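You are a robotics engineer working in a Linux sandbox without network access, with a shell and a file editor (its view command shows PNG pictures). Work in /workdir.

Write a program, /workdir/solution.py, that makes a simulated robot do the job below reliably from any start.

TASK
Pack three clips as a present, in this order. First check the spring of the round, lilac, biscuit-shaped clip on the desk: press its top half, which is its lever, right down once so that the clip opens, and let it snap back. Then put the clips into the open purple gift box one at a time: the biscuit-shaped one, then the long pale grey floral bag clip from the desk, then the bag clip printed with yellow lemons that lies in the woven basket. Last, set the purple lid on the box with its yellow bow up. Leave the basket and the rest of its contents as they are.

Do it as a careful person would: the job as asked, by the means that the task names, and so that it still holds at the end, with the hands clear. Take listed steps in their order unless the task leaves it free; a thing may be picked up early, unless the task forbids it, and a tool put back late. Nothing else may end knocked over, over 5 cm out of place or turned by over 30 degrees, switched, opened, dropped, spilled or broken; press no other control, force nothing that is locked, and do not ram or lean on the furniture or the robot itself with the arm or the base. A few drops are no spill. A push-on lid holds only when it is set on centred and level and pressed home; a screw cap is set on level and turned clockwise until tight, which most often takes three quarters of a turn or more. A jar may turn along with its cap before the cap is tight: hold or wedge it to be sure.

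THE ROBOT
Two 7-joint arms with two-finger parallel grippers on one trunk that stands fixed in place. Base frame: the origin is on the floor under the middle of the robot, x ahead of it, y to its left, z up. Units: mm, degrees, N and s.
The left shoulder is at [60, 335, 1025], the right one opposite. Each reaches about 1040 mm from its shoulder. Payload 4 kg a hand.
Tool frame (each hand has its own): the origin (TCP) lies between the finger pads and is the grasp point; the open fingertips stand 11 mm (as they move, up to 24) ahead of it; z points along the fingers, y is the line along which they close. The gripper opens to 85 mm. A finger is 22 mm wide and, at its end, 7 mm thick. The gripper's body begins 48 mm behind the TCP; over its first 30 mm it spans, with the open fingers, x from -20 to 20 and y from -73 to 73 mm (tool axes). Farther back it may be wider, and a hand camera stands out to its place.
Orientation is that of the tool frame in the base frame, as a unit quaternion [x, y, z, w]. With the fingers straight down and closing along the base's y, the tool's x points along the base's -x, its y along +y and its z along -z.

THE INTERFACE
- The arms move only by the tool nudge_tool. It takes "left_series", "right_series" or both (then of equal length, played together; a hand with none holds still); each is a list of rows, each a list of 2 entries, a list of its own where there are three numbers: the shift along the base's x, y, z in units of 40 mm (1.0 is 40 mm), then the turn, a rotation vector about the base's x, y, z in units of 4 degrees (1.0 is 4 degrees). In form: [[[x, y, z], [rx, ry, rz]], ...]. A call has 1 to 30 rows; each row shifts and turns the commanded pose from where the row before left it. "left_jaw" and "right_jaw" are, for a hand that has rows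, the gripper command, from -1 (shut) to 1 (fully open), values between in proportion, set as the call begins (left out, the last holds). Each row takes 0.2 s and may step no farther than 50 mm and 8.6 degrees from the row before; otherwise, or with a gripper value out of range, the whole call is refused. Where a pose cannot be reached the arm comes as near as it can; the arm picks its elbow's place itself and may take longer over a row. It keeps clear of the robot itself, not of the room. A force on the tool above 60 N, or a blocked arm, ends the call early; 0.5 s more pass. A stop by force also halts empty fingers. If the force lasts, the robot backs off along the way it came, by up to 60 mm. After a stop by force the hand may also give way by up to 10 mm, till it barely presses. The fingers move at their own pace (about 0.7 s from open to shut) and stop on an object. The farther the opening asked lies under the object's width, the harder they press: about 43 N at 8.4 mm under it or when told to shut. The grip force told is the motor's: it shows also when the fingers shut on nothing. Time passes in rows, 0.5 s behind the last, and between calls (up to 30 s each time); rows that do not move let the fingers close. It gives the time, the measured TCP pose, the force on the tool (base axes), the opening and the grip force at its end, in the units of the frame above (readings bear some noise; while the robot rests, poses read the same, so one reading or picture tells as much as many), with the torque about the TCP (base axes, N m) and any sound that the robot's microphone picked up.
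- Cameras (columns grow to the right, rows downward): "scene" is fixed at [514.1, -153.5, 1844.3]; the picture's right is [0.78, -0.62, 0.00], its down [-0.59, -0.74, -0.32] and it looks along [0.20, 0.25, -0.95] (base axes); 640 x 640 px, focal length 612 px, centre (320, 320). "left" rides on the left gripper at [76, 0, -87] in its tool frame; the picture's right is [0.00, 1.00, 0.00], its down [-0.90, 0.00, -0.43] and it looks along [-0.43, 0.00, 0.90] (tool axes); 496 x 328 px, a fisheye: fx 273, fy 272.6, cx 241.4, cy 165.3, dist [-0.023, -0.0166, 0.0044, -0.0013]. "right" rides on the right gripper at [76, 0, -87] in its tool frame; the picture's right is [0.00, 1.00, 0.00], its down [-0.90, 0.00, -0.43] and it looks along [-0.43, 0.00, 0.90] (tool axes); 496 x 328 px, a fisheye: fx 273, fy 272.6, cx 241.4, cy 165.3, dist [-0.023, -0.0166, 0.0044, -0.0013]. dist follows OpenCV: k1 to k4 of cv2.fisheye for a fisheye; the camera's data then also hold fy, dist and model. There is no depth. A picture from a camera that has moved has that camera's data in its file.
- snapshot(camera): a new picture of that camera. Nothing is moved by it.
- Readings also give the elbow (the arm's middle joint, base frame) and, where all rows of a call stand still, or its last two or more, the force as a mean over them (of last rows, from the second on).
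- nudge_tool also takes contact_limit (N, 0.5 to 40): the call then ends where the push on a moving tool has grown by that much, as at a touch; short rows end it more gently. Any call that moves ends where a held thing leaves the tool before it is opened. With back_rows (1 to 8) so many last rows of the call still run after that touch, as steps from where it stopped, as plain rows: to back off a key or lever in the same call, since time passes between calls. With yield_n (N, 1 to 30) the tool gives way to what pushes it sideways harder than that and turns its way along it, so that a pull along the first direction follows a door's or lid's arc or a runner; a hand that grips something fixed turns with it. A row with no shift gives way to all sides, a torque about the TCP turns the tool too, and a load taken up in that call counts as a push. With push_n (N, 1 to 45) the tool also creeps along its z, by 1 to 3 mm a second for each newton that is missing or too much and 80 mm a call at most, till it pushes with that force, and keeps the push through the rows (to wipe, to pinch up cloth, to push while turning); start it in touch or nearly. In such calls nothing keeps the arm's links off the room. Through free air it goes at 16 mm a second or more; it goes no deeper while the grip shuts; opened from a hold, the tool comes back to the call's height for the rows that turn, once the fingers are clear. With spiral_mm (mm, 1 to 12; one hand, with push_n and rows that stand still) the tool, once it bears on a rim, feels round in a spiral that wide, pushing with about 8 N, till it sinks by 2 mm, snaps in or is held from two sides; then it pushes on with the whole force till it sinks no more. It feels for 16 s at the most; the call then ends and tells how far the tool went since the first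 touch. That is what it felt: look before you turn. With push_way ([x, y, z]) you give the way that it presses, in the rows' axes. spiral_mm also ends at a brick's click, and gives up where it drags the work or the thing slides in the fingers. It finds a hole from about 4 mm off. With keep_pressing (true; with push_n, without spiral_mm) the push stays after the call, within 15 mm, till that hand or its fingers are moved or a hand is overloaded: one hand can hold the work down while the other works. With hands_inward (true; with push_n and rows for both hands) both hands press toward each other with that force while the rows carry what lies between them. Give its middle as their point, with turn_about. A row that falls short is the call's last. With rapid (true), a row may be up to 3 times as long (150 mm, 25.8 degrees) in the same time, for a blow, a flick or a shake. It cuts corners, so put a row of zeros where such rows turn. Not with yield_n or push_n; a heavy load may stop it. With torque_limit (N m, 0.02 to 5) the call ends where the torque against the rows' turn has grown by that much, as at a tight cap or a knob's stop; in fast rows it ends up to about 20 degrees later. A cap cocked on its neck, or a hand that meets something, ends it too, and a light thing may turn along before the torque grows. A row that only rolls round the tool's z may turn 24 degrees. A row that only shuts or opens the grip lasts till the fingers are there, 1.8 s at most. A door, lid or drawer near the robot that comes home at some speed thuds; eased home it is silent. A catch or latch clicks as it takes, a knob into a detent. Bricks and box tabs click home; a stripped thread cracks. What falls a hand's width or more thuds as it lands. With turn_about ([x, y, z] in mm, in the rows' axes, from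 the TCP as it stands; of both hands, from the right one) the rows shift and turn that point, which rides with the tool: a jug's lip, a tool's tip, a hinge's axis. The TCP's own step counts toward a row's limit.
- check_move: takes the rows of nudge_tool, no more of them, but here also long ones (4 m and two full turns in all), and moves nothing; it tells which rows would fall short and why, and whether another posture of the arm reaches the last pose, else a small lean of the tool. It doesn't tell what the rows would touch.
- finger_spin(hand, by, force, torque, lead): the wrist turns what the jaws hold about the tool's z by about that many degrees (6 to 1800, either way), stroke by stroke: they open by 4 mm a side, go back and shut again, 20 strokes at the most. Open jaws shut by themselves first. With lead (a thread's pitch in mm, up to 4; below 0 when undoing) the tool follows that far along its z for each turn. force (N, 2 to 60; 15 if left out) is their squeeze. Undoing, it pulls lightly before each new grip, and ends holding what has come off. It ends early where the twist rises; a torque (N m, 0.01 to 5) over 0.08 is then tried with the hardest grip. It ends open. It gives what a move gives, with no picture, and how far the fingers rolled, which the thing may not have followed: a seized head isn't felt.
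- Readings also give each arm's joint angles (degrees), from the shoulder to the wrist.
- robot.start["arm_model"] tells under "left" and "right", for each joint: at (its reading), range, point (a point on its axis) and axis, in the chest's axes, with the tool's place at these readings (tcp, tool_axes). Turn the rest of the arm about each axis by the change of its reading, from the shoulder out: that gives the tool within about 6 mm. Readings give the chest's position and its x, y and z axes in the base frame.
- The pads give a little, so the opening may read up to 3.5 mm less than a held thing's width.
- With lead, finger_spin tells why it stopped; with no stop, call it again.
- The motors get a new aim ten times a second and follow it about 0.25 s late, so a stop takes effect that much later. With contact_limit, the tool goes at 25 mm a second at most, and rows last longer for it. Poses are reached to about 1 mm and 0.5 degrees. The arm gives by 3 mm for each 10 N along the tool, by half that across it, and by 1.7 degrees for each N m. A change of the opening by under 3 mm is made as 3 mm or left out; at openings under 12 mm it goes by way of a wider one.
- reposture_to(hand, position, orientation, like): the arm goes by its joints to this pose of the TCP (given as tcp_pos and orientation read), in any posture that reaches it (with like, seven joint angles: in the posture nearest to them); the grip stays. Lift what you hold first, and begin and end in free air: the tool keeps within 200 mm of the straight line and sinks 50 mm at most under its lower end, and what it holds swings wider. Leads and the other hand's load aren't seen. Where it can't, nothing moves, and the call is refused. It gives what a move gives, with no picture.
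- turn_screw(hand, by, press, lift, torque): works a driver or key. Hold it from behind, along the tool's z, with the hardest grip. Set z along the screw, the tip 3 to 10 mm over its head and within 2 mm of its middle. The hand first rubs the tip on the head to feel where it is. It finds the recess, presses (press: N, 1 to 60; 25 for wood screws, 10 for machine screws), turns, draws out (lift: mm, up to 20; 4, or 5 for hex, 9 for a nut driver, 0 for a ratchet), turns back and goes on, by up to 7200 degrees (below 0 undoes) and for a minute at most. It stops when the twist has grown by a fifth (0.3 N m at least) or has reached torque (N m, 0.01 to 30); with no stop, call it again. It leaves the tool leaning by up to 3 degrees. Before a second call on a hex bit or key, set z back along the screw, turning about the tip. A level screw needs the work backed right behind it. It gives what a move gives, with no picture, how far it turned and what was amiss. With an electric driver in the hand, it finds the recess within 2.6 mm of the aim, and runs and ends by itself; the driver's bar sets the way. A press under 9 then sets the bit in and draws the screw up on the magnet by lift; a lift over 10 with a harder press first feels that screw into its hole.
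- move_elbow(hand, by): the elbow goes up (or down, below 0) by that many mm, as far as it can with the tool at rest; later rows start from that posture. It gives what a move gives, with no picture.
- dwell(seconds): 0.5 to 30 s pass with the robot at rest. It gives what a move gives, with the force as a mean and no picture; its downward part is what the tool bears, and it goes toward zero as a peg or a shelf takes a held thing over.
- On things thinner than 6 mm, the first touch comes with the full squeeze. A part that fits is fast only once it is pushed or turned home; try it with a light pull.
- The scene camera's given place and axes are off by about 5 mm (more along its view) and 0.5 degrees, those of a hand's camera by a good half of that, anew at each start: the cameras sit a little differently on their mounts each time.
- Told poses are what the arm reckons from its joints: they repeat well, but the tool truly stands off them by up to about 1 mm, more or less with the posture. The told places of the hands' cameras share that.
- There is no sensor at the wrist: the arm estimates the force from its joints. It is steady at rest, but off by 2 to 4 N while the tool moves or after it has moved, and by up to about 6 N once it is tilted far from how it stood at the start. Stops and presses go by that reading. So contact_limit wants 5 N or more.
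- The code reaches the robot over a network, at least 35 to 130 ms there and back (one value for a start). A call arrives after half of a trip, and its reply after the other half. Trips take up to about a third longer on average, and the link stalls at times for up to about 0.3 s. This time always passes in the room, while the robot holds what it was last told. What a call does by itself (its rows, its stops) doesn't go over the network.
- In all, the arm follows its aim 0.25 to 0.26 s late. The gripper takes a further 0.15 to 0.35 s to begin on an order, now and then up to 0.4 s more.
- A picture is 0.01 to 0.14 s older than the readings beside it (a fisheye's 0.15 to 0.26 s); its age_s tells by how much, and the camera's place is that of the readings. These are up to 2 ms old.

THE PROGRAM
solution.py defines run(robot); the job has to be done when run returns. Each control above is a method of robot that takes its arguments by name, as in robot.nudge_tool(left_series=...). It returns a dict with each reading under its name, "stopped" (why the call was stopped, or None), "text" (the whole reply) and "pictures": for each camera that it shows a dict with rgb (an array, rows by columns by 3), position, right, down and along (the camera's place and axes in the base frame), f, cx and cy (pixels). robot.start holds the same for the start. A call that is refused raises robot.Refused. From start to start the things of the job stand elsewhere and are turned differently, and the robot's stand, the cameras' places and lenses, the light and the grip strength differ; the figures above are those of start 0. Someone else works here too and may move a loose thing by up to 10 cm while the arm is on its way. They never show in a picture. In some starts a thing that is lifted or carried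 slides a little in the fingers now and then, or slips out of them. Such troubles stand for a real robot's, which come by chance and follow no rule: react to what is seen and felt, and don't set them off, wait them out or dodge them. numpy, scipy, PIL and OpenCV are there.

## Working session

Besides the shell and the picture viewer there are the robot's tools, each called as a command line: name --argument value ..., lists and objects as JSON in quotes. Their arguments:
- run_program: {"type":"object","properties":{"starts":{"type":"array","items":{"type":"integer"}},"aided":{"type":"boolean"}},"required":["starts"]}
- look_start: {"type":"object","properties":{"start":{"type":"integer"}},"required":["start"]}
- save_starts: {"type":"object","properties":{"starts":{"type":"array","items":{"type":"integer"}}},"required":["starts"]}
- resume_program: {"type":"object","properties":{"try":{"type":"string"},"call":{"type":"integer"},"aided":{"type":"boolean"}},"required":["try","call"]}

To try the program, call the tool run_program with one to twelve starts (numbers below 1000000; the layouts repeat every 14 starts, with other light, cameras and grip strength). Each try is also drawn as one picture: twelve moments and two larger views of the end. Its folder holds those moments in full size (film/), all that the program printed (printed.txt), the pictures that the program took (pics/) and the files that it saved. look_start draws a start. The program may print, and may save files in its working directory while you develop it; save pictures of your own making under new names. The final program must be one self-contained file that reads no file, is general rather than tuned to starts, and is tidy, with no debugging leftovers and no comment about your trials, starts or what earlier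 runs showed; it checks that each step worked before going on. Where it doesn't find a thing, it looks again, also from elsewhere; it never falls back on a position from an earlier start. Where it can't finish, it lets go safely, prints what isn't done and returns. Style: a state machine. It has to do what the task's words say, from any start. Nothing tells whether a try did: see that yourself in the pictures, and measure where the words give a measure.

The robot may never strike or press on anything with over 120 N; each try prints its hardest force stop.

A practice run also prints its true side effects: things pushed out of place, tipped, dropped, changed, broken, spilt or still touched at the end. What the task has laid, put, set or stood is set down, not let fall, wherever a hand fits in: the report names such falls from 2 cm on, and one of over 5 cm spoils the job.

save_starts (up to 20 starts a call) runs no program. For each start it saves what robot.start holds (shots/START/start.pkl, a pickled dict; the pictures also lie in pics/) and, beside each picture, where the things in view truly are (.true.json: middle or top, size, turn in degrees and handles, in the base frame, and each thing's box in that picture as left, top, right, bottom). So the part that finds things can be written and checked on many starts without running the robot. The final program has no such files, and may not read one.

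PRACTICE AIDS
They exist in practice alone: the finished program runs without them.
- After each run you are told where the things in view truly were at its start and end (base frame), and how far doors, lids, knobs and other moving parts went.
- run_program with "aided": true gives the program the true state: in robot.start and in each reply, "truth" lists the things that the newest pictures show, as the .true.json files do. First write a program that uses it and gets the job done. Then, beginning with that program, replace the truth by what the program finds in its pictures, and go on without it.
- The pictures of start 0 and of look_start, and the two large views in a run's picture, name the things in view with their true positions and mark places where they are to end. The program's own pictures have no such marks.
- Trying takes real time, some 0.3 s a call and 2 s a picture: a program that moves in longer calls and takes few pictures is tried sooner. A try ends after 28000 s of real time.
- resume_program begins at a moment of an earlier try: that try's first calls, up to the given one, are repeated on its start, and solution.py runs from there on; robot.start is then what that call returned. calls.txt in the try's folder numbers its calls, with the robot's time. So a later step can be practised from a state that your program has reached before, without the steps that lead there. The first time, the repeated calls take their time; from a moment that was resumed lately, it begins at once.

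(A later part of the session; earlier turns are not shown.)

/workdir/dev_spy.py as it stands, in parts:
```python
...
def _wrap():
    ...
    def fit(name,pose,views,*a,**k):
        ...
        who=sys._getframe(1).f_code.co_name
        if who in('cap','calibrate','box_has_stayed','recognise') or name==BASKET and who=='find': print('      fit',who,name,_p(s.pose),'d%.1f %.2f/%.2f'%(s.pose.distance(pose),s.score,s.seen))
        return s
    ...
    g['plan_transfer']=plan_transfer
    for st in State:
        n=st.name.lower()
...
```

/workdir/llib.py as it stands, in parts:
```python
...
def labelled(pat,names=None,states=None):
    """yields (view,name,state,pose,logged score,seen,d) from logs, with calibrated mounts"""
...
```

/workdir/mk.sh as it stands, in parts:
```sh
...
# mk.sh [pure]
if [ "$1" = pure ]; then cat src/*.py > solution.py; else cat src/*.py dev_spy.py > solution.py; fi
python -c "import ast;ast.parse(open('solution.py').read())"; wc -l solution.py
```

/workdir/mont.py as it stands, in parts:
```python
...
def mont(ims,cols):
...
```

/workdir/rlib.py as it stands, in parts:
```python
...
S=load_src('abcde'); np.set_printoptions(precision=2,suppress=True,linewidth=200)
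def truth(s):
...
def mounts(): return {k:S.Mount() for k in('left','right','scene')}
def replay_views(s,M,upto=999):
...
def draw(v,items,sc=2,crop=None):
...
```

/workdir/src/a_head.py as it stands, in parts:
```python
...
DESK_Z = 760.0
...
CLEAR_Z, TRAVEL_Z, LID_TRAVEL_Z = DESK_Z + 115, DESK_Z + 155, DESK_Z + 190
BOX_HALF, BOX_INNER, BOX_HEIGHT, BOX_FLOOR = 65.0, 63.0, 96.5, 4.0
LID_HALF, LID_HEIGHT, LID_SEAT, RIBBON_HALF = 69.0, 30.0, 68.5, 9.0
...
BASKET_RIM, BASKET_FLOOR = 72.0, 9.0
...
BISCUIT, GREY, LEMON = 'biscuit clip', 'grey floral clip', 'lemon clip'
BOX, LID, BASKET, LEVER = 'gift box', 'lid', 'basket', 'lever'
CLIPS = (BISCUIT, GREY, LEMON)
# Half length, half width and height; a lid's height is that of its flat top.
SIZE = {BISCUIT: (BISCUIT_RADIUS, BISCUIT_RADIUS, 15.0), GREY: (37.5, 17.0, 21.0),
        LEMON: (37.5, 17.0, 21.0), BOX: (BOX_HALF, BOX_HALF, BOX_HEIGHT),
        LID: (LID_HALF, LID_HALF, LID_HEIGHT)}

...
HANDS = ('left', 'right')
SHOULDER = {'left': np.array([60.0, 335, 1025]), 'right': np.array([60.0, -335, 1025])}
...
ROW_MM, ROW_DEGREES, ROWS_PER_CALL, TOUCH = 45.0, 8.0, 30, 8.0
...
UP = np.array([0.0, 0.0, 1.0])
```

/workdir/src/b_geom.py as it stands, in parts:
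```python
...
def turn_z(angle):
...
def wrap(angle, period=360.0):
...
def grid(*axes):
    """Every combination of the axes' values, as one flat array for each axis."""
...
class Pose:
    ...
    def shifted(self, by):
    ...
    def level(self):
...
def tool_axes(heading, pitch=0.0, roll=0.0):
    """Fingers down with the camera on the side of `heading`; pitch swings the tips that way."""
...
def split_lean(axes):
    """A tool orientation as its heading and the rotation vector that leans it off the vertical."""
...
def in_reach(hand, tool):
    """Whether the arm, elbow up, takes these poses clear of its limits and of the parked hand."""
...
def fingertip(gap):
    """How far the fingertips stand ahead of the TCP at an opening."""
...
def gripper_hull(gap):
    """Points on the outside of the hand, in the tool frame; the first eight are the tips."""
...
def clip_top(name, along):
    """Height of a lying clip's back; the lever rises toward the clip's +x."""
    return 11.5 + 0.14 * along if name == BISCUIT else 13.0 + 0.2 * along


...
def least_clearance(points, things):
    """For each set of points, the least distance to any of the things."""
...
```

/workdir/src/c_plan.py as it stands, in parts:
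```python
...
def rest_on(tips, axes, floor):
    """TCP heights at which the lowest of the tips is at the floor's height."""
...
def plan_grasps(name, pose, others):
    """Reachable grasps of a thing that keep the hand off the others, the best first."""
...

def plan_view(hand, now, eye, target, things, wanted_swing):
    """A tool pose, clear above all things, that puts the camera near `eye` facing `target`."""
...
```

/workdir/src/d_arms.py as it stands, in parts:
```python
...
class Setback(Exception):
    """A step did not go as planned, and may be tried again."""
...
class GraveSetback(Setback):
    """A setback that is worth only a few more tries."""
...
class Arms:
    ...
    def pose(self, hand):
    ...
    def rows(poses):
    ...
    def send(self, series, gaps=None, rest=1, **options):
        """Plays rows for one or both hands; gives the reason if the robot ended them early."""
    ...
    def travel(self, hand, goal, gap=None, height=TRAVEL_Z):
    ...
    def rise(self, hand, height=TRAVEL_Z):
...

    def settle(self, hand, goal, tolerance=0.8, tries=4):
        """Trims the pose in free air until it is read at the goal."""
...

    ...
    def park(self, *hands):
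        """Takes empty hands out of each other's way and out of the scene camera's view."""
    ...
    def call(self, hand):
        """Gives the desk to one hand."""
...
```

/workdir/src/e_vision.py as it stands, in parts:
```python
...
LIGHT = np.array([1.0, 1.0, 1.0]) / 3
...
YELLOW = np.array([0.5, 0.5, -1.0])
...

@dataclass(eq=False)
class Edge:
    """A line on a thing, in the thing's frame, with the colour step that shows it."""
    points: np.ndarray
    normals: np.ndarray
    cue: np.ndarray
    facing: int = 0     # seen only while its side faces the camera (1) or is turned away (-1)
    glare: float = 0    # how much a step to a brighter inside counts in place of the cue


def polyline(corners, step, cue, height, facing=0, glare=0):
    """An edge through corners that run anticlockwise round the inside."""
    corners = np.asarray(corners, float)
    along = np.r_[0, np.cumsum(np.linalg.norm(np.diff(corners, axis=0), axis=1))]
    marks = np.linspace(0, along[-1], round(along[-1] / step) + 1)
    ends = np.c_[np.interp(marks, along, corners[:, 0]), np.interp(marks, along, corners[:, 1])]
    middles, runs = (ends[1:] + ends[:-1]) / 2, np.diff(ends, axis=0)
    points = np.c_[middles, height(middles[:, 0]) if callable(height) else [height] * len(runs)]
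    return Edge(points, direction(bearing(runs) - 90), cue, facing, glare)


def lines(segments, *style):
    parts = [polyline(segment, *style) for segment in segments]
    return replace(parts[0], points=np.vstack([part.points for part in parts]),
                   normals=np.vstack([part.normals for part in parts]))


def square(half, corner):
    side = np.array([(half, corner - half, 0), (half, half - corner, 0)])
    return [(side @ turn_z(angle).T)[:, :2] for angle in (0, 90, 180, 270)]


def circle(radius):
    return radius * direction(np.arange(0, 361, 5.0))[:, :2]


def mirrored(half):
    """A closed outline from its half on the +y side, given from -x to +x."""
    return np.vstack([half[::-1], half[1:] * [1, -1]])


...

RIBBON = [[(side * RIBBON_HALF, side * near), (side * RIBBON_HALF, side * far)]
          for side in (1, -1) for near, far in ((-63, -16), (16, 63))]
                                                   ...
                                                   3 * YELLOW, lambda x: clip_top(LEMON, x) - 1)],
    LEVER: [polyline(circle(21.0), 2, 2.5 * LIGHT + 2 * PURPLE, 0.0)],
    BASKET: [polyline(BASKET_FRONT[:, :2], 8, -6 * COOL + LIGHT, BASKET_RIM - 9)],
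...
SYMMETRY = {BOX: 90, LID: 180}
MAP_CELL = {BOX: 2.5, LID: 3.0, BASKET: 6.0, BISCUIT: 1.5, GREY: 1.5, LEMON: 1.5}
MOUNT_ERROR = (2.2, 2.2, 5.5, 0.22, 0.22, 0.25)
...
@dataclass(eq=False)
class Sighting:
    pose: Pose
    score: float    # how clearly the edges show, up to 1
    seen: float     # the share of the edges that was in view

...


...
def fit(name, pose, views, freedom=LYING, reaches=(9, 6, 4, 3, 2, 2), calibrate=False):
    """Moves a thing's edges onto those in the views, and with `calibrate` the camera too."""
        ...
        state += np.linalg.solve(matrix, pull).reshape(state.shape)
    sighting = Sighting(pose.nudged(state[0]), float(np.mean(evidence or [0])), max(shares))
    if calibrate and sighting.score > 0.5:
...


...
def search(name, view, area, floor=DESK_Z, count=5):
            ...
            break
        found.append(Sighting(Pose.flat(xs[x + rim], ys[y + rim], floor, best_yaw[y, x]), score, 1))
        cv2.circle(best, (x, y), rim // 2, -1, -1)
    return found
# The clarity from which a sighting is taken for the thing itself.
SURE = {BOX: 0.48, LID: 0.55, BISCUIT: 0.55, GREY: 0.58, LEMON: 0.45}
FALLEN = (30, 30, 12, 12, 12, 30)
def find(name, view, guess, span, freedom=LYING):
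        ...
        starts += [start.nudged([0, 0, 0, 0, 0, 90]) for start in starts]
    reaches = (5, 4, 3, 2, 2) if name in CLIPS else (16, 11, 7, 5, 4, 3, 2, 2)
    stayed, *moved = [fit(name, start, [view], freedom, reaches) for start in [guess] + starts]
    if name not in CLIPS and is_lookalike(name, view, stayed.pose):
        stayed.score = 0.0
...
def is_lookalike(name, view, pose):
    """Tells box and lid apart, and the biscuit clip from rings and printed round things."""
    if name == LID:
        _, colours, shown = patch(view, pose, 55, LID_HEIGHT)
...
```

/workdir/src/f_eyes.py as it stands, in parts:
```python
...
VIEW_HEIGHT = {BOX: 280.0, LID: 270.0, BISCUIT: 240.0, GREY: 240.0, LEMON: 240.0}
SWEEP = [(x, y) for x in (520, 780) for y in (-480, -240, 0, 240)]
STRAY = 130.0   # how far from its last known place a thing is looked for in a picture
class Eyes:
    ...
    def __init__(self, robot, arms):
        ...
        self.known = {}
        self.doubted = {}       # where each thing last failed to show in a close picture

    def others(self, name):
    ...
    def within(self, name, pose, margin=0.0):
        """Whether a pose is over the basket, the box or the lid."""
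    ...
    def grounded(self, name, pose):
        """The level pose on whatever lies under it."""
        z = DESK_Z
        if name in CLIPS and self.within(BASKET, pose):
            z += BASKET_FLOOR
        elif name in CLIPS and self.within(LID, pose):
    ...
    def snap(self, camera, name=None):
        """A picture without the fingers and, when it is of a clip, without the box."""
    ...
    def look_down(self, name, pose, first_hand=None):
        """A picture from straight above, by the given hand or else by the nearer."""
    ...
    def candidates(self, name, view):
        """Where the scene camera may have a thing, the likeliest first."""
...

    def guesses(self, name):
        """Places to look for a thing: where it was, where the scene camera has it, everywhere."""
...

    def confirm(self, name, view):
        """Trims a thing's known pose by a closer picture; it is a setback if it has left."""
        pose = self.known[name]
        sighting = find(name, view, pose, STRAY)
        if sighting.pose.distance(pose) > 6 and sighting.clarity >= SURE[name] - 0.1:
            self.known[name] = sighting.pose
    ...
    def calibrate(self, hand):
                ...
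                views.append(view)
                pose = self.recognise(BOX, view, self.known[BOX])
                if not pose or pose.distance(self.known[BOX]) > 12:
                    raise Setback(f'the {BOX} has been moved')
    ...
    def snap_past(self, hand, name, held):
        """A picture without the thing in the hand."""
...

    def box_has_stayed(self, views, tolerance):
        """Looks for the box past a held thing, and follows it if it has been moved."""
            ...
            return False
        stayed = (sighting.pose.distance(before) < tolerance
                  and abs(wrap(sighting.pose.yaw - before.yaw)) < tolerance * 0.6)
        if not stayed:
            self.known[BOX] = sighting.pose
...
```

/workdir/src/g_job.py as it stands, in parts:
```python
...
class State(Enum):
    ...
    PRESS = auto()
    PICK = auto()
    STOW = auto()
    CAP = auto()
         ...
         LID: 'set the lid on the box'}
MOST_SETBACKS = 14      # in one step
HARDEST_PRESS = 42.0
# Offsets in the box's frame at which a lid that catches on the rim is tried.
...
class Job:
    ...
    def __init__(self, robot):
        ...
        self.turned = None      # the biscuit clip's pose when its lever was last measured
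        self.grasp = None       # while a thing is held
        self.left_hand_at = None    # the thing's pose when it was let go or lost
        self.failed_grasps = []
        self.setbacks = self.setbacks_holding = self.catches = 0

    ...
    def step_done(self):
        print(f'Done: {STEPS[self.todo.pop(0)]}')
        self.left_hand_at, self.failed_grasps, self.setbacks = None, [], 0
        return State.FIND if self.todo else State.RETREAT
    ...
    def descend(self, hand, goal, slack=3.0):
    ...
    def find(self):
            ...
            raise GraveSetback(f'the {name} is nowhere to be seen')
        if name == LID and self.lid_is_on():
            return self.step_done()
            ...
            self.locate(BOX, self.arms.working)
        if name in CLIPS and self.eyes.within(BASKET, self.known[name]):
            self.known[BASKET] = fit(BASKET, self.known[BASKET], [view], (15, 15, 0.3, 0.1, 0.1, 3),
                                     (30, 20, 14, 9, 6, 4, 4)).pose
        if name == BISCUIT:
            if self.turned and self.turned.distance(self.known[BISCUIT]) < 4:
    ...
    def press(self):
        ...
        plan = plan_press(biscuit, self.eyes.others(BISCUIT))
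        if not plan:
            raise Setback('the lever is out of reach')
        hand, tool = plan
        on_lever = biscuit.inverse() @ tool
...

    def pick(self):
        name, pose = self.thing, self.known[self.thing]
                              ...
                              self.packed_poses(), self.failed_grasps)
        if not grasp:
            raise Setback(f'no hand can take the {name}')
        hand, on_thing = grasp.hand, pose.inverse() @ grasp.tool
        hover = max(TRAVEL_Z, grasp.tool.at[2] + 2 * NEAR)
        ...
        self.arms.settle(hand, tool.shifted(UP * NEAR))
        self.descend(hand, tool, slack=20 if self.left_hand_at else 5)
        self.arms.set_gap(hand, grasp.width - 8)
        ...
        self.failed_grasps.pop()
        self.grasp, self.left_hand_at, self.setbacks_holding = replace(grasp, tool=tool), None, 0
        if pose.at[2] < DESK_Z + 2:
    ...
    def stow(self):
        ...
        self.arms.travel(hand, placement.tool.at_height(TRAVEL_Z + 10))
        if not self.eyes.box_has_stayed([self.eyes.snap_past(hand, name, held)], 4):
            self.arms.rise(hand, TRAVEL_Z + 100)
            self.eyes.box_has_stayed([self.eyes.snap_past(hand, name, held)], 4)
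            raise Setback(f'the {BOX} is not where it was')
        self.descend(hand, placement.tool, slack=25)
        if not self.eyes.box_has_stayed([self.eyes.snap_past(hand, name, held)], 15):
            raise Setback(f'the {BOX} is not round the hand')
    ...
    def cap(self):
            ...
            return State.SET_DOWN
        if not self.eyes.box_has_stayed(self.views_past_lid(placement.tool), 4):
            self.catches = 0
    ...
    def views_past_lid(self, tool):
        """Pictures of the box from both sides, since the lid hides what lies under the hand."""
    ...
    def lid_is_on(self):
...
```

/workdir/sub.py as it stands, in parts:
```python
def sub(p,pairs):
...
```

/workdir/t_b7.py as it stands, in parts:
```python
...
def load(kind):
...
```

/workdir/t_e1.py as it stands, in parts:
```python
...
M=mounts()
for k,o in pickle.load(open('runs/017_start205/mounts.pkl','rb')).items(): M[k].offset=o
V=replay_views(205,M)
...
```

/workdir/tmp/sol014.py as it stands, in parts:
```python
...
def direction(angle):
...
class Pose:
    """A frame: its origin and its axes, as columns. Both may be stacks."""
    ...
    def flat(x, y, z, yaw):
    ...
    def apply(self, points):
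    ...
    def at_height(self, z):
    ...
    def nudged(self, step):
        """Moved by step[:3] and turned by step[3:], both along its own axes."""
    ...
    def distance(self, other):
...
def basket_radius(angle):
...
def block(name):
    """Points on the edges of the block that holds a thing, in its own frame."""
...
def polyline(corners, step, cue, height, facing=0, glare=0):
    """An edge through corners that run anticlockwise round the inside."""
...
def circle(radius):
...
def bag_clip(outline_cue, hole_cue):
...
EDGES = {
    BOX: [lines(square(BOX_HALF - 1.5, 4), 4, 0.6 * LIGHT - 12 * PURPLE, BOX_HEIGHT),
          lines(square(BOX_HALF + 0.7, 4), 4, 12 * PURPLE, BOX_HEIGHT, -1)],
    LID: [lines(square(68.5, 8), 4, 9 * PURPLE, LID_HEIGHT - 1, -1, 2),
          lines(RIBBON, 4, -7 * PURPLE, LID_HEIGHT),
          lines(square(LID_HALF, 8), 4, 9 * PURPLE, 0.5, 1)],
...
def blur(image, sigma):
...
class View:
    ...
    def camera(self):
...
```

View /workdir/tmp/rp.png

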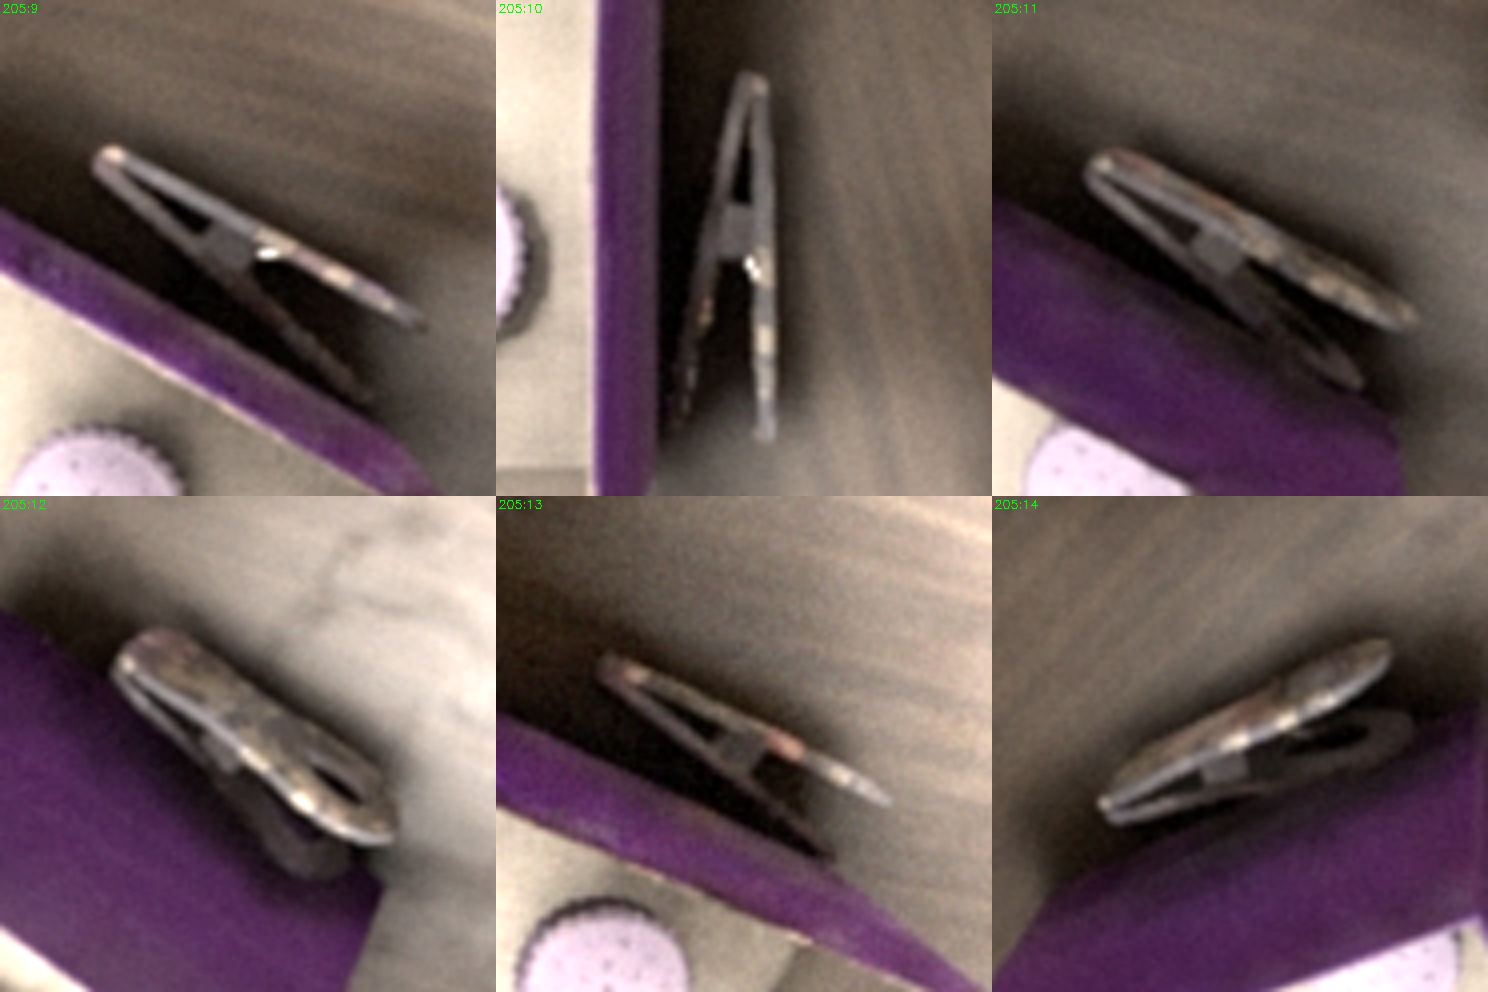

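```bash
cd /workdir && cat > t_e2.py <<'EOF'
from llib import *
import sys,copy
M=mounts()
for k,o in pickle.load(open('runs/017_start205/mounts.pkl','rb')).items(): M[k].offset=o
V=replay_views(205,M)[9:15]
E='edge'; L=S.LIGHT
S.CLIPS=S.CLIPS+(E,); S.MAP_CELL[E]=1.0
def model(g,w0,w1,t):
    top=lambda x:16+np.interp(x,[-37.5,-30,0,18,30,37.5],[9,11.5,13.6,17,13,4])
    outer=np.array([(-37.5,0),(-37,w0),(36,w1)]); inner=np.array([(-5,0),(-5,w0+(w1-w0)*32/73-t),(36,w1-t)])
    op=lambda h:np.vstack([h[::-1],h[1:]*[1,-1]])
    return [S.polyline(op(outer),3,g*L,top),S.polyline(op(inner),3,-g*L,top)]
box=S.Pose.flat(545.2,-128,760,74.5)
for v in V: v.hide(box.apply(S.block(S.BOX)),1)
g=S.Pose.flat(630,-150,760,0)
for a in [(5,3,10.3,3),(5,3.3,11,3.3),(8,3.3,11,3.6)]:
    S.EDGES[E]=S.COARSE_EDGES[E]=model(*a)
    R=[S.find(E,v,g,130) for v in V]
    print(a,[(round(float(s.clarity),2),s.pose.at[:2].round().tolist(),round(s.pose.yaw)) for s in R])
S.EDGES[E]=S.COARSE_EDGES[E]=model(5,3.3,11,3.3)
R=[S.find(E,v,g,130) for v in V]
cv2.imwrite('tmp/rp.png',mont([draw(v,[(E,s.pose,(0,0,255))],sc=3,crop=(np.array([623,-165,780.]),62)) for v,s in zip(V,R)],3))
F=[d for d in labelled('014',None,['FIND'])][::3]; R=[]
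for v,n,st,p,*_ in F:
    s=S.find(E,v,p.at_height(760),130); R.append((round(float(s.clarity),2),v.id,n[:3],s.pose.at[:2].round().tolist()))
print(sorted(R,reverse=True)[:14])
EOF
python t_e2.py
```

```text
(5, 3, 10.3, 3) [(0.84, [620.0, -166.0], -110), (0.83, [620.0, -167.0], -110), (0.69, [620.0, -167.0], -109), (0.58, [632.0, -166.0], -100), (0.83, [623.0, -161.0], -110), (0.86, [621.0, -165.0], -110)]
(5, 3.3, 11, 3.3) [(0.87, [621.0, -166.0], -110), (0.84, [620.0, -167.0], -110), (0.66, [620.0, -168.0], -109), (0.6, [632.0, -166.0], -100), (0.81, [623.0, -163.0], -110), (0.88, [621.0, -165.0], -111)]
(8, 3.3, 11, 3.6) [(0.9, [621.0, -166.0], -110), (0.87, [620.0, -167.0], -110), (0.73, [620.0, -168.0], -109), (0.62, [633.0, -165.0], -100), (0.86, [623.0, -162.0], -110), (0.9, [621.0, -165.0], -111)]
[(0.67, '127:11', 'bis', [728.0, 257.0]), (0.66, '126:27', 'lem', [937.0, 301.0]), (0.65, '125:39', 'lem', [796.0, 139.0]), (0.64, '135:37', 'lem', [889.0, 199.0]), (0.64, '128:29', 'lem', [935.0, 299.0]), (0.62, '130:15', 'bis', [787.0, 226.0]), (0.62, '127:27', 'lem', [684.0, 243.0]), (0.57, '124:9', 'bis', [639.0, -109.0]), (0.57, '124:15', 'bis', [639.0, -111.0]), (0.56, '130:10', 'bis', [753.0, 200.0]), (0.55, '131:10', 'bis', [746.0, 280.0]), (0.54, '128:13', 'bis', [843.0, 205.0]), (0.52, '130:39', 'gif', [583.0, -100.0]), (0.52, '129:38', 'gif', [531.0, -171.0])]
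```

View /workdir/tmp/rp.png

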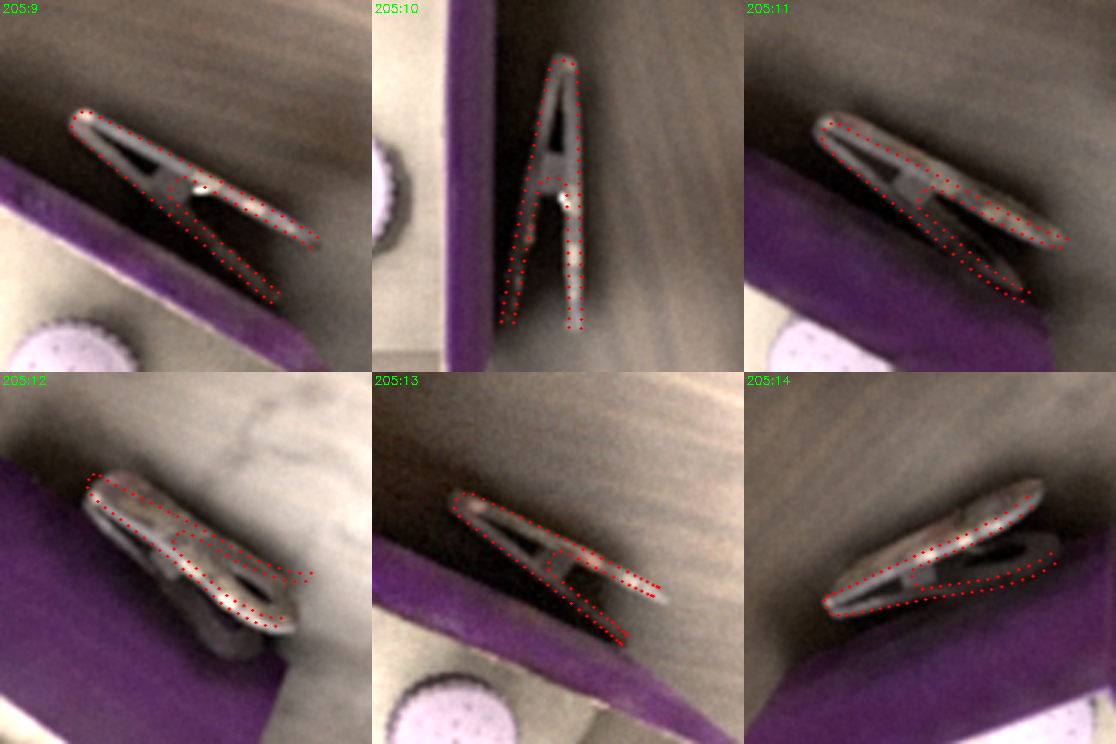

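```bash
cd /workdir && cat > t_e3.py <<'EOF'
from llib import *
D=list(labelled('014,016',None,['FIND','PICK']))
def spots(v,p):
    _,c,sh=S.patch(v,p.nudged([-15,0,0,0,0,0]),11,10.)
    y=S.blur(c@S.YELLOW,1); return float(np.percentile(y,90)-np.percentile(y,30))
for n in (S.GREY,S.LEMON):
    R=sorted((round(spots(v,p),2),v.id) for v,m,st,p,sc,se,d in D if m==n and sc>.5 and se>.8); print(n,len(R),R[:5],R[-9:])
F='flip'; S.MAP_CELL[F]=1.5; S.CLIPS+=(F,)
t=S.Pose.flat(788,-33,760,142)
for a,b in [(5,0),(3,4)]:
    S.EDGES[F]=S.COARSE_EDGES[F]=S.bag_clip(a*S.LIGHT+b*S.COOL,-a*S.LIGHT); R=[]
    for v,m,st,p,*_ in D:
        if v.id.startswith('202:') and m==S.LEMON and int(v.id[4:])>42 and np.linalg.norm((v.camera.at-t.at)[:2])<200:
            s=S.find(F,v,t.nudged([20,20,0,0,0,20]),100); R.append((v.id,round(float(s.clarity),2),round(s.pose.distance(t))))
    print(a,b,R[:6])
out=[]
for v,m,st,p,*_ in D:
    if v.id in('127:11','130:15','203:45','201:31'):
        s=int(v.id[:3]); T=truth({127:1,130:4,203:7,201:5}[s]+112)if 0 else None
        lem={127:(780,333),130:(830,283),203:(780,333),201:(830,283)}[s]
        b=S.Pose.flat(lem[0]+125,lem[1]-48,760,0)
        i=draw(v,[],sc=1.5)
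        for dz,dr,col in((63,0,(0,0,255)),(0,-16.5,(0,255,0)),(0,0,(255,128,0))):
            P=np.array([(S.basket_radius(a)+dr)*S.direction(float(a))+[0,0,dz] for a in range(60,320,3)])
            for u in v.project(b.apply(P))*1.5: cv2.circle(i,tuple(np.round(u).astype(int).tolist()),1,col,-1)
        out.append(i)
cv2.imwrite('tmp/rp.png',mont(out,2))
EOF
python t_e3.py
```

```text
grey floral clip 115 [(0.0, '132:23'), (0.0, '134:21'), (0.0, '134:22'), (0.0, '202:29'), (0.0, '202:34')] [(0.35, '205:67'), (0.36, '205:43'), (0.36, '205:79'), (0.38, '205:31'), (0.4, '204:35'), (0.41, '205:75'), (0.42, '205:39'), (0.43, '205:51'), (0.43, '205:63')]
lemon clip 66 [(0.24, '125:39'), (0.29, '131:28'), (0.3, '124:27'), (0.3, '128:29'), (0.3, '133:32')] [(0.51, '203:75'), (0.51, '203:84'), (0.52, '203:66'), (0.52, '203:78'), (0.54, '125:40'), (0.54, '127:29'), (0.54, '203:69'), (0.68, '125:37'), (0.68, '125:41')]
5 0 [('202:43', 0.92, 1), ('202:53', 0.91, 1), ('202:56', 0.91, 1), ('202:66', 0.9, 1), ('202:69', 0.91, 1), ('202:79', 0.89, 2)]
3 4 [('202:43', 0.9, 2), ('202:53', 0.86, 1), ('202:56', 0.9, 2), ('202:66', 0.85, 1), ('202:69', 0.9, 1), ('202:79', 0.85, 2)]
```

View /workdir/tmp/rp.png

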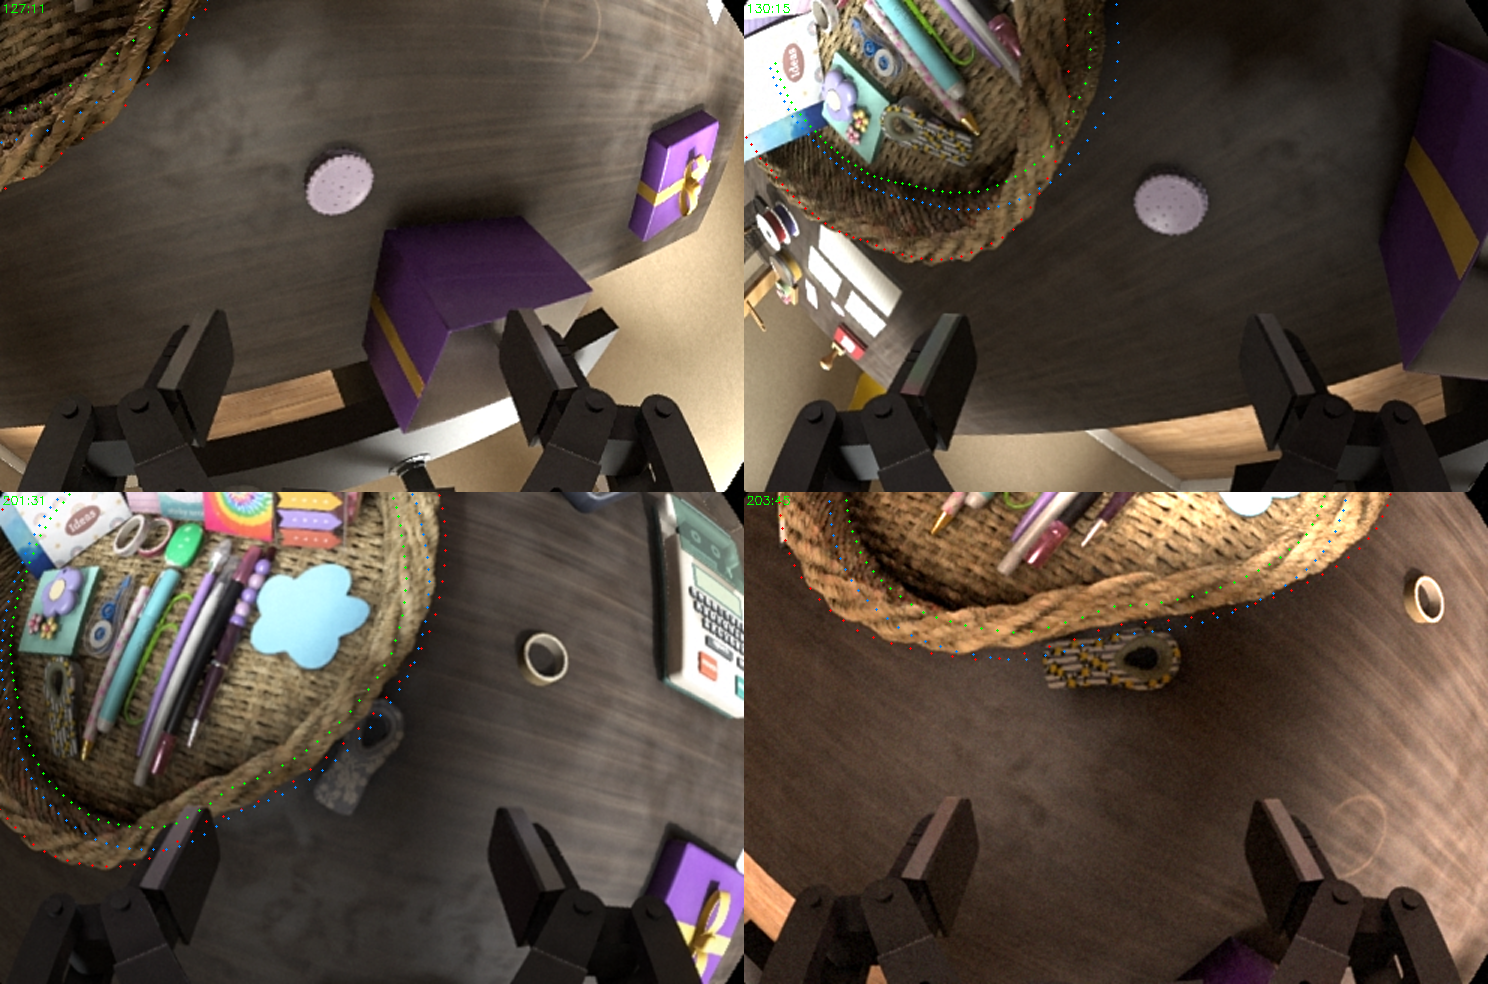

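```bash
cd /workdir && cp -r src tmp/src_v3 && python - <<'EOF'
from sub import sub
sub('src/a_head.py',[
("""CLIPS = (BISCUIT, GREY, LEMON)
""","""CLIPS = (BISCUIT, GREY, LEMON)
# The shapes in which a fallen clip may show too; on its back, a bag clip is plain.
STANDING = 'bag clip on its side'
TUMBLED = {GREY: (STANDING,), LEMON: (GREY, STANDING)}
"""),
("""        LEMON: (37.5, 17.0, 21.0), BOX: (BOX_HALF, BOX_HALF, BOX_HEIGHT),
        LID: (LID_HALF, LID_HALF, LID_HEIGHT)}""","""        LEMON: (37.5, 17.0, 21.0), STANDING: (37.5, 11.0, 33.0),
        BOX: (BOX_HALF, BOX_HALF, BOX_HEIGHT), LID: (LID_HALF, LID_HALF, LID_HEIGHT)}"""),
])
sub('src/b_geom.py',[
('''    """Height of a lying clip's back; the lever rises toward the clip's +x."""
''','''    """Height of a clip's top; the lever rises toward the clip's +x."""
    if name == STANDING:
        return np.interp(along, [-37.5, -30, 0, 18, 30, 37.5], [25, 27.5, 29.6, 33, 29, 20])
'''),
])
sub('src/c_plan.py',[
('''def plan_view(''','''@dataclass
class Drag:
    hand: str
    tool: Pose      # with the shut fingertips on the clip's hinge
    shift: np.ndarray


def drag_shifts(shape, pose, others):
    """Shifts over the desk that give a clip room and topple a standing one, the best first."""
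    way, length = grid(np.arange(0, 360, 15), [25, 50, 80])
    shifts = direction(way) * length[:, None]
    outline, ends = pose.apply(block(shape)), pose.at + shifts
    start, *passing, room = (least_clearance(outline + share * shifts[:, None], others)
                             for share in (0, 0.2, 0.5, 1))
    reach = np.min([np.linalg.norm(ends - shoulder, axis=1) for shoulder in SHOULDER.values()], 0)
    cost = (np.maximum(45 - room, 0) + np.maximum(reach - 820, 0) * 0.6
            + length * (0.1 if pose.at[2] < DESK_Z + 2 else 0.8)
            + (shape == STANDING) * 30 * np.abs(direction(way) @ pose.axes[:, 0]))
    on_desk = ends[:, 0] > min(pose.at[0], others[BOX].at[0]) - 8
    usable = on_desk & (np.min(passing, 0) > np.minimum(start, 5) - 2)
    return shifts[usable][np.argsort(cost[usable])]


def plan_drag(shape, pose, others):
    """How to draw a clip into the open with a fingertip on its hinge, or None."""
    heading, pitch, roll, aside = grid(np.arange(0, 360, 15), np.arange(-40, 51, 10),
                                       np.arange(-30, 31, 10), [-5, 0, 5])
    along, hull = 0 if shape == BISCUIT else -10, gripper_hull(0)
    axes = tool_axes(heading, pitch, roll)
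    at = pose.apply(np.outer(aside, [0, 1, 0]) + [along, 0, 0]) - fingertip(0) * axes[..., 2]
    at[:, 2] = rest_on(hull[:8], axes, pose.at[2] + clip_top(shape, along))
    tool = Pose(at, axes)
    points = tool.apply(hull)
    room_at_start = least_clearance(points, others)
    for shift in drag_shifts(shape, pose, others)[:8]:
        room = np.minimum(room_at_start, least_clearance(points + shift, others))
        cost = np.hypot(pitch, roll) * 0.3 + np.abs(aside) * 0.6 + np.maximum(10 - room, 0) ** 2 * 0.3
        costs = np.array([np.where(in_reach(hand, tool) & in_reach(hand, tool.shifted(shift))
                                   & (room > 1.5), cost, np.inf) for hand in HANDS])
        hand, best = np.unravel_index(np.argmin(costs), costs.shape)
        if np.isfinite(costs.min()):
            return Drag(HANDS[hand], tool[best], shift)
    return None


def plan_view('''),
])
sub('src/d_arms.py',[
('''    def settle(self''','''    def drag(self, hand, by):
        """Slides slowly by a vector while bearing down lightly."""
        start, count = self.pose(hand), math.ceil(np.linalg.norm(by) / 5)
        poses = [start.shifted(by * share) for share in np.linspace(0, 1, count + 1)]
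        self.send({hand: self.rows(poses)}, push_n=TOUCH, push_way=(-UP).tolist())

    def settle(self'''),
])
sub('src/e_vision.py',[
('''RIBBON = [[''','''def standing_clip():
    """The outer and the inner flanks of a bag clip's two plates, seen edge on."""
    flanks = (([(-37.5, 0), (-37, 3.3), (36, 11)], 5), ([(-5, 0), (-5, 3.4), (36, 7.7)], -5))
    return [polyline(mirrored(np.array(half)), 3, gain * LIGHT, lambda x: clip_top(STANDING, x))
            for half, gain in flanks]


RIBBON = [['''),
("    LEVER: [polyline","    STANDING: standing_clip(),\n    LEVER: [polyline"),
("GREY: 1.5, LEMON: 1.5}","GREY: 1.5, LEMON: 1.5, STANDING: 1.0}"),
("""class Sighting:
    pose: Pose
""","""class Sighting:
    shape: str
    pose: Pose
"""),
("Sighting(pose.nudged(state[0]), float(np.mean(evidence or [0])), max(shares))","Sighting(name, pose.nudged(state[0]), float(np.mean(evidence or [0])), max(shares))"),
("""        found.append(Sighting(Pose.flat(xs[x + rim], ys[y + rim], floor, best_yaw[y, x]), score, 1))
""","""        pose = Pose.flat(xs[x + rim], ys[y + rim], floor, best_yaw[y, x])
        found.append(Sighting(name, pose, score, 1))
"""),
("GREY: 0.58, LEMON: 0.45}","GREY: 0.58, LEMON: 0.45, STANDING: 0.68}"),
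("reaches = (5, 4, 3, 2, 2) if name in CLIPS else (16, 11, 7, 5, 4, 3, 2, 2)","reaches = (16, 11, 7, 5, 4, 3, 2, 2) if name in (BOX, LID) else (5, 4, 3, 2, 2)"),
("if name not in CLIPS and is_lookalike(name, view, stayed.pose)","if name != BISCUIT and is_lookalike(name, view, stayed.pose)"),
('''    """Tells box and lid apart, and the biscuit clip from rings and printed round things."""
''','''    """Whether the colours inside an outline belong to another thing of the same shape."""
    if name == GREY:
        _, colours, shown = patch(view, pose.nudged([-15, 0, 0, 0, 0, 0]), 11, 10.0)
        yellow = blur(colours @ YELLOW, 1)[shown]
        return len(yellow) > 200 and np.percentile(yellow, 90) - np.percentile(yellow, 30) > 0.2
'''),
])
sub('src/f_eyes.py',[
("for x in (520, 780)","for x in (530, 800)"),
("""        self.doubted = {}       # where""","""        self.shapes = {}        # the shape in which each thing last showed
        self.fallen = set()     # things that have left a hand, and may lie any way up
        self.doubted = {}       # where"""),
("""        if name in CLIPS and self.within(BASKET, pose):
            z += BASKET_FLOOR""","""        if name in CLIPS and self.within(BASKET, pose, -18):
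            z += BASKET_FLOOR"""),
])
s=open('src/f_eyes.py').read()
a=s.index('    def guesses(self'); b=s.index('    def confirm(self')
s=s[:a]+'''    def hiding_places(self, name):
        """Places that together show the desk, and for a clip also the foot of box and basket."""
        places = [np.array([x, y, DESK_Z]) for x, y in SWEEP]
        for wall, radius, angles in ((BOX, 110, (0, 90, 180, 270)), (BASKET, 250, (150, 195, 240))):
            if name in CLIPS and wall in self.known:
                places += list(self.known[wall].apply(radius * direction(np.array(angles, float))))
        return [self.grounded(name, Pose.flat(*place, 0)) for place in places]

    def guesses(self, name):
        """Places to look for a thing: where it was, where the scene camera has it, everywhere."""
        last = self.known.get(name)
        if last:
            yield self.grounded(name, last)
        self.arms.park(*HANDS)
        yield from self.candidates(name, self.snap('scene'))[:3]
        yield from sorted(self.hiding_places(name), key=lambda place: place.distance(last or place))

    def margin(self, sighting):
        """How much clearer than needed a sighting is; the basket holds things that deceive."""
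        in_clutter = sighting.shape != LEMON and self.within(BASKET, sighting.pose)
        return sighting.clarity - SURE[sighting.shape] - 0.12 * in_clutter

    def recognise(self, name, view, guess):
        """The best sighting of a thing near a guess; a lid by the box may lie on it or lean."""
        if name == LID and self.within(BOX, guess, STRAY):
            sighting = max((find(LID, view, guess.at_height(DESK_Z + height), STRAY, FALLEN)
                            for height in (0, LID_SEAT / 2, LID_SEAT, BOX_HEIGHT)), key=self.margin)
            if sighting.score and sighting.pose.at[2] < DESK_Z + 10 and sighting.pose.tilt < 4:
                return fit(LID, sighting.pose.level().at_height(DESK_Z), [view])
            return sighting
        shapes = (name,) + (TUMBLED.get(name, ()) if name in self.fallen else ())
        sighting = max((find(shape, view, guess, STRAY) for shape in shapes), key=self.margin)
        return replace(sighting, pose=self.grounded(name, sighting.pose))

    def locate(self, name, first_hand=None):
        """Measures a thing from straight above; gives that picture, or None if it is nowhere."""
        for guess in self.guesses(name):
            for _ in range(3):
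                self.known[name] = guess
                view = self.look_down(name, guess, first_hand)
                if not view:
                    break
                sighting = self.recognise(name, view, guess)
                pose, margin = sighting.pose, self.margin(sighting)
                central = pose.distance(guess) < 30 and (name == LID or pose.at[2] == guess.at[2])
                if central and margin >= 0:
                    self.known[name], self.shapes[name] = pose, sighting.shape
                    return view
                if central or margin < -0.15:
                    break
                guess = self.grounded(name, pose)
        self.known.pop(name, None)
        return None

'''+s[b:]
open('src/f_eyes.py','w').write(s)
sub('src/f_eyes.py',[
("""        sighting = find(name, view, pose, STRAY)
        if sighting.pose.distance(pose) > 6 and sighting.clarity >= SURE[name] - 0.1:""","""        sighting = find(self.shapes[name], view, pose, STRAY)
        if sighting.pose.distance(pose) > 6 and self.margin(sighting) >= -0.1:"""),
("""                pose = self.recognise(BOX, view, self.known[BOX])
                if not pose or pose.distance(self.known[BOX]) > 12:""","""                sighting = self.recognise(BOX, view, self.known[BOX])
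                if self.margin(sighting) < 0 or sighting.pose.distance(self.known[BOX]) > 12:"""),
('''    def box_has_stayed(self, views, tolerance):''','''    def measure_basket(self, view):
        """Trims the basket's pose where a picture shows enough of its rim."""
        sighting = fit(BASKET, self.known[BASKET], [view], (15, 15, 0.3, 0.1, 0.1, 3),
                       (30, 20, 14, 9, 6, 4, 4))
        if sighting.seen > 0.25 and sighting.score > 0.25:
            self.known[BASKET] = sighting.pose

    def box_has_left(self, view):
        """Whether the box's rim is missing from a picture that ought to show it."""
        sighting = fit(BOX, self.known[BOX], [view], reaches=(20, 14, 9, 6, 4, 3, 2, 2))
        return sighting.seen > 0.2 and sighting.score < 0.35

    def box_has_stayed(self, views):'''),
("""        stayed = (sighting.pose.distance(before) < tolerance
                  and abs(wrap(sighting.pose.yaw - before.yaw)) < tolerance * 0.6)
""","""        stayed = sighting.pose.distance(before) < 4 and abs(wrap(sighting.pose.yaw - before.yaw)) < 2.4
"""),
])
sub('src/g_job.py',[
("    PICK = auto()\n","    DRAG = auto()\n    PICK = auto()\n"),
("MOST_SETBACKS = 14      # in one step\n","MOST_SETBACKS, MOST_DRAGS = 14, 5       # in one step\n"),
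("self.setbacks = self.setbacks_holding = self.catches = 0","self.setbacks = self.setbacks_holding = self.drags = self.catches = 0"),
("self.left_hand_at, self.failed_grasps, self.setbacks = None, [], 0","self.left_hand_at, self.failed_grasps, self.setbacks, self.drags = None, [], 0, 0"),
("""        self.grasp = None

    def release""","""        self.eyes.fallen.add(self.thing)
        self.grasp = None

    def release"""),
("""        if name == LID and self.lid_is_on():""","""        self.left_hand_at = None
        if name == LID and self.lid_is_on():"""),
("""        if name in CLIPS and self.eyes.within(BASKET, self.known[name]):
            self.known[BASKET] = fit(BASKET, self.known[BASKET], [view], (15, 15, 0.3, 0.1, 0.1, 3),
                                     (30, 20, 14, 9, 6, 4, 4)).pose
""","""        if name in CLIPS and self.eyes.within(BASKET, self.known[name], 80):
            self.eyes.measure_basket(view)
        if self.eyes.shapes[name] == STANDING:
            return State.DRAG
"""),
("""        if not plan:
            raise Setback('the lever is out of reach')
""","""        if not plan:
            return State.DRAG
"""),
("""    def pick(self):""",'''    def drag(self):
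        """Draws a clip that cannot be pressed or taken where it is into the open."""
        name, pose = self.thing, self.known[self.thing]
        self.drags += 1
        plan = name in CLIPS and plan_drag(self.eyes.shapes[name], pose, self.eyes.others(name))
        if not plan or self.drags > MOST_DRAGS:
            raise GraveSetback(f'no hand can get at the {name}')
        self.arms.call(plan.hand)
        self.arms.travel(plan.hand, plan.tool.at_height(TRAVEL_Z), gap=0)
        self.descend(plan.hand, plan.tool.shifted(-UP * 8), slack=20)
        self.arms.drag(plan.hand, plan.shift)
        self.known[name] = pose.shifted(plan.shift)
        self.eyes.fallen.add(name)
        self.arms.rise(plan.hand)
        return State.FIND

    def pick(self):'''),
("""        if not grasp:
            raise Setback(f'no hand can take the {name}')
""","""        if not grasp:
            return State.DRAG
"""),
("slack=20 if self.left_hand_at else 5","slack=20 if name in self.eyes.fallen else 5"),
("self.grasp, self.left_hand_at, self.setbacks_holding = replace(grasp, tool=tool), None, 0","self.grasp, self.setbacks_holding = replace(grasp, tool=tool), 0"),
("""        if not self.eyes.box_has_stayed([self.eyes.snap_past(hand, name, held)], 4):
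            self.arms.rise(hand, TRAVEL_Z + 100)
            self.eyes.box_has_stayed([self.eyes.snap_past(hand, name, held)], 4)
""","""        if not self.eyes.box_has_stayed([self.eyes.snap_past(hand, name, held)]):
            self.arms.rise(hand, TRAVEL_Z + 100)
            self.eyes.box_has_stayed([self.eyes.snap_past(hand, name, held)])
"""),
("if not self.eyes.box_has_stayed([self.eyes.snap_past(hand, name, held)], 15):","if self.eyes.box_has_left(self.eyes.snap_past(hand, name, held)):"),
("self.views_past_lid(placement.tool), 4)","self.views_past_lid(placement.tool))"),
])
sub('dev_spy.py',[("'box_has_stayed','recognise') or name==BASKET and who=='find'","'box_has_stayed','recognise','box_has_left','measure_basket')"),
("    for st in State:","""    f4=g['plan_drag']
    def plan_drag(*a):
        r=f4(*a)
        if r:
            hd,l=split_lean(r.tool.axes); print('      drag',r.hand,r.tool.at.round(1),'h',round(hd),'lean',(turn_z(-hd)@l).round(),r.shift.round())
        return r
    g['plan_drag']=plan_drag
    for st in State:""")])
EOF
cat > t_e4.py <<'EOF'
from llib import *
import time
D=list(labelled('010,013,014',[S.GREY],['FIND','PICK']))
def spots(v,p):
    _,c,sh=S.patch(v,p.nudged([-15,0,0,0,0,0]),11,10.)
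    y=S.blur(c@S.YELLOW,1)[sh]; return float(np.percentile(y,90)-np.percentile(y,30)) if len(y)>200 else 0
print(sorted((round(spots(v,p),2),v.id) for v,m,st,p,sc,se,d in D if sc>.5)[-8:])
P=S.Pose.flat
for sh,p,o in [(S.STANDING,P(620.5,-166,760,-110),{S.BOX:P(546,-128,760,74.5),S.BASKET:P(955,185,760,0),S.LID:P(731,-503,760,38)}),
  (S.GREY,P(853.2,56.2,760,-15.5),{S.BOX:P(602,-22,760,6),S.BASKET:P(955,235,760,0),S.LID:P(770,-263,760,170)}),
  (S.LEMON,P(734.2,168.3,760,-55),{S.BOX:P(534,-63,760,80),S.BASKET:P(905,285,760,0),S.LID:P(500,-260,760,117)}),
  (S.GREY,P(966,-107,760,-93),{S.BOX:P(541,-23,760,76),S.BASKET:P(955,235,760,0),S.LID:P(731,-527,760,102)})]:
    t=time.time(); r=S.plan_drag(sh,p,o)
    print(sh,r and (r.hand,r.tool.at,S.split_lean(r.tool.axes),r.shift,S.least_clearance(r.tool.apply(S.gripper_hull(0))[None],o),len(S.plan_grasps(S.GREY,p.shifted(r.shift),o))),'%.1fs'%(time.time()-t))
EOF
python t_e4.py
```

```text
[(0.14, '127:23'), (0.14, '132:24'), (0.16, '114:27'), (0.16, '128:25'), (0.17, '107:27'), (0.21, '121:30'), (0.21, '135:28'), (0.22, '135:23')]
bag clip on its side ('right', array([ 632.68, -159.4 ,  814.68]), (np.float64(-15.000000000000002), array([ 2.59,  9.66, -0.  ])), array([ 48.3 , -12.94,   0.  ]), array([10.2]), 349) 0.6s
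grey floral clip ('right', array([833.66,  45.49, 795.74]), (np.float64(-45.000000000000014), array([ 21.21, -21.21,   0.  ])), array([-77.27, -20.71,   0.  ]), array([8.51]), 194) 0.5s
lemon clip ('left', array([715.8 , 165.05, 795.74]), (np.float64(-45.000000000000014), array([ 21.21, -21.21,   0.  ])), array([-80.,   0.,   0.]), array([9.2]), 546) 0.6s
grey floral clip ('right', array([949.83, -94.91, 797.66]), (np.float64(22.34415904595164), array([ -5.49, -43.61,   0.  ])), array([-77.27, -20.71,   0.  ]), array([46.65]), 21) 0.5s
```

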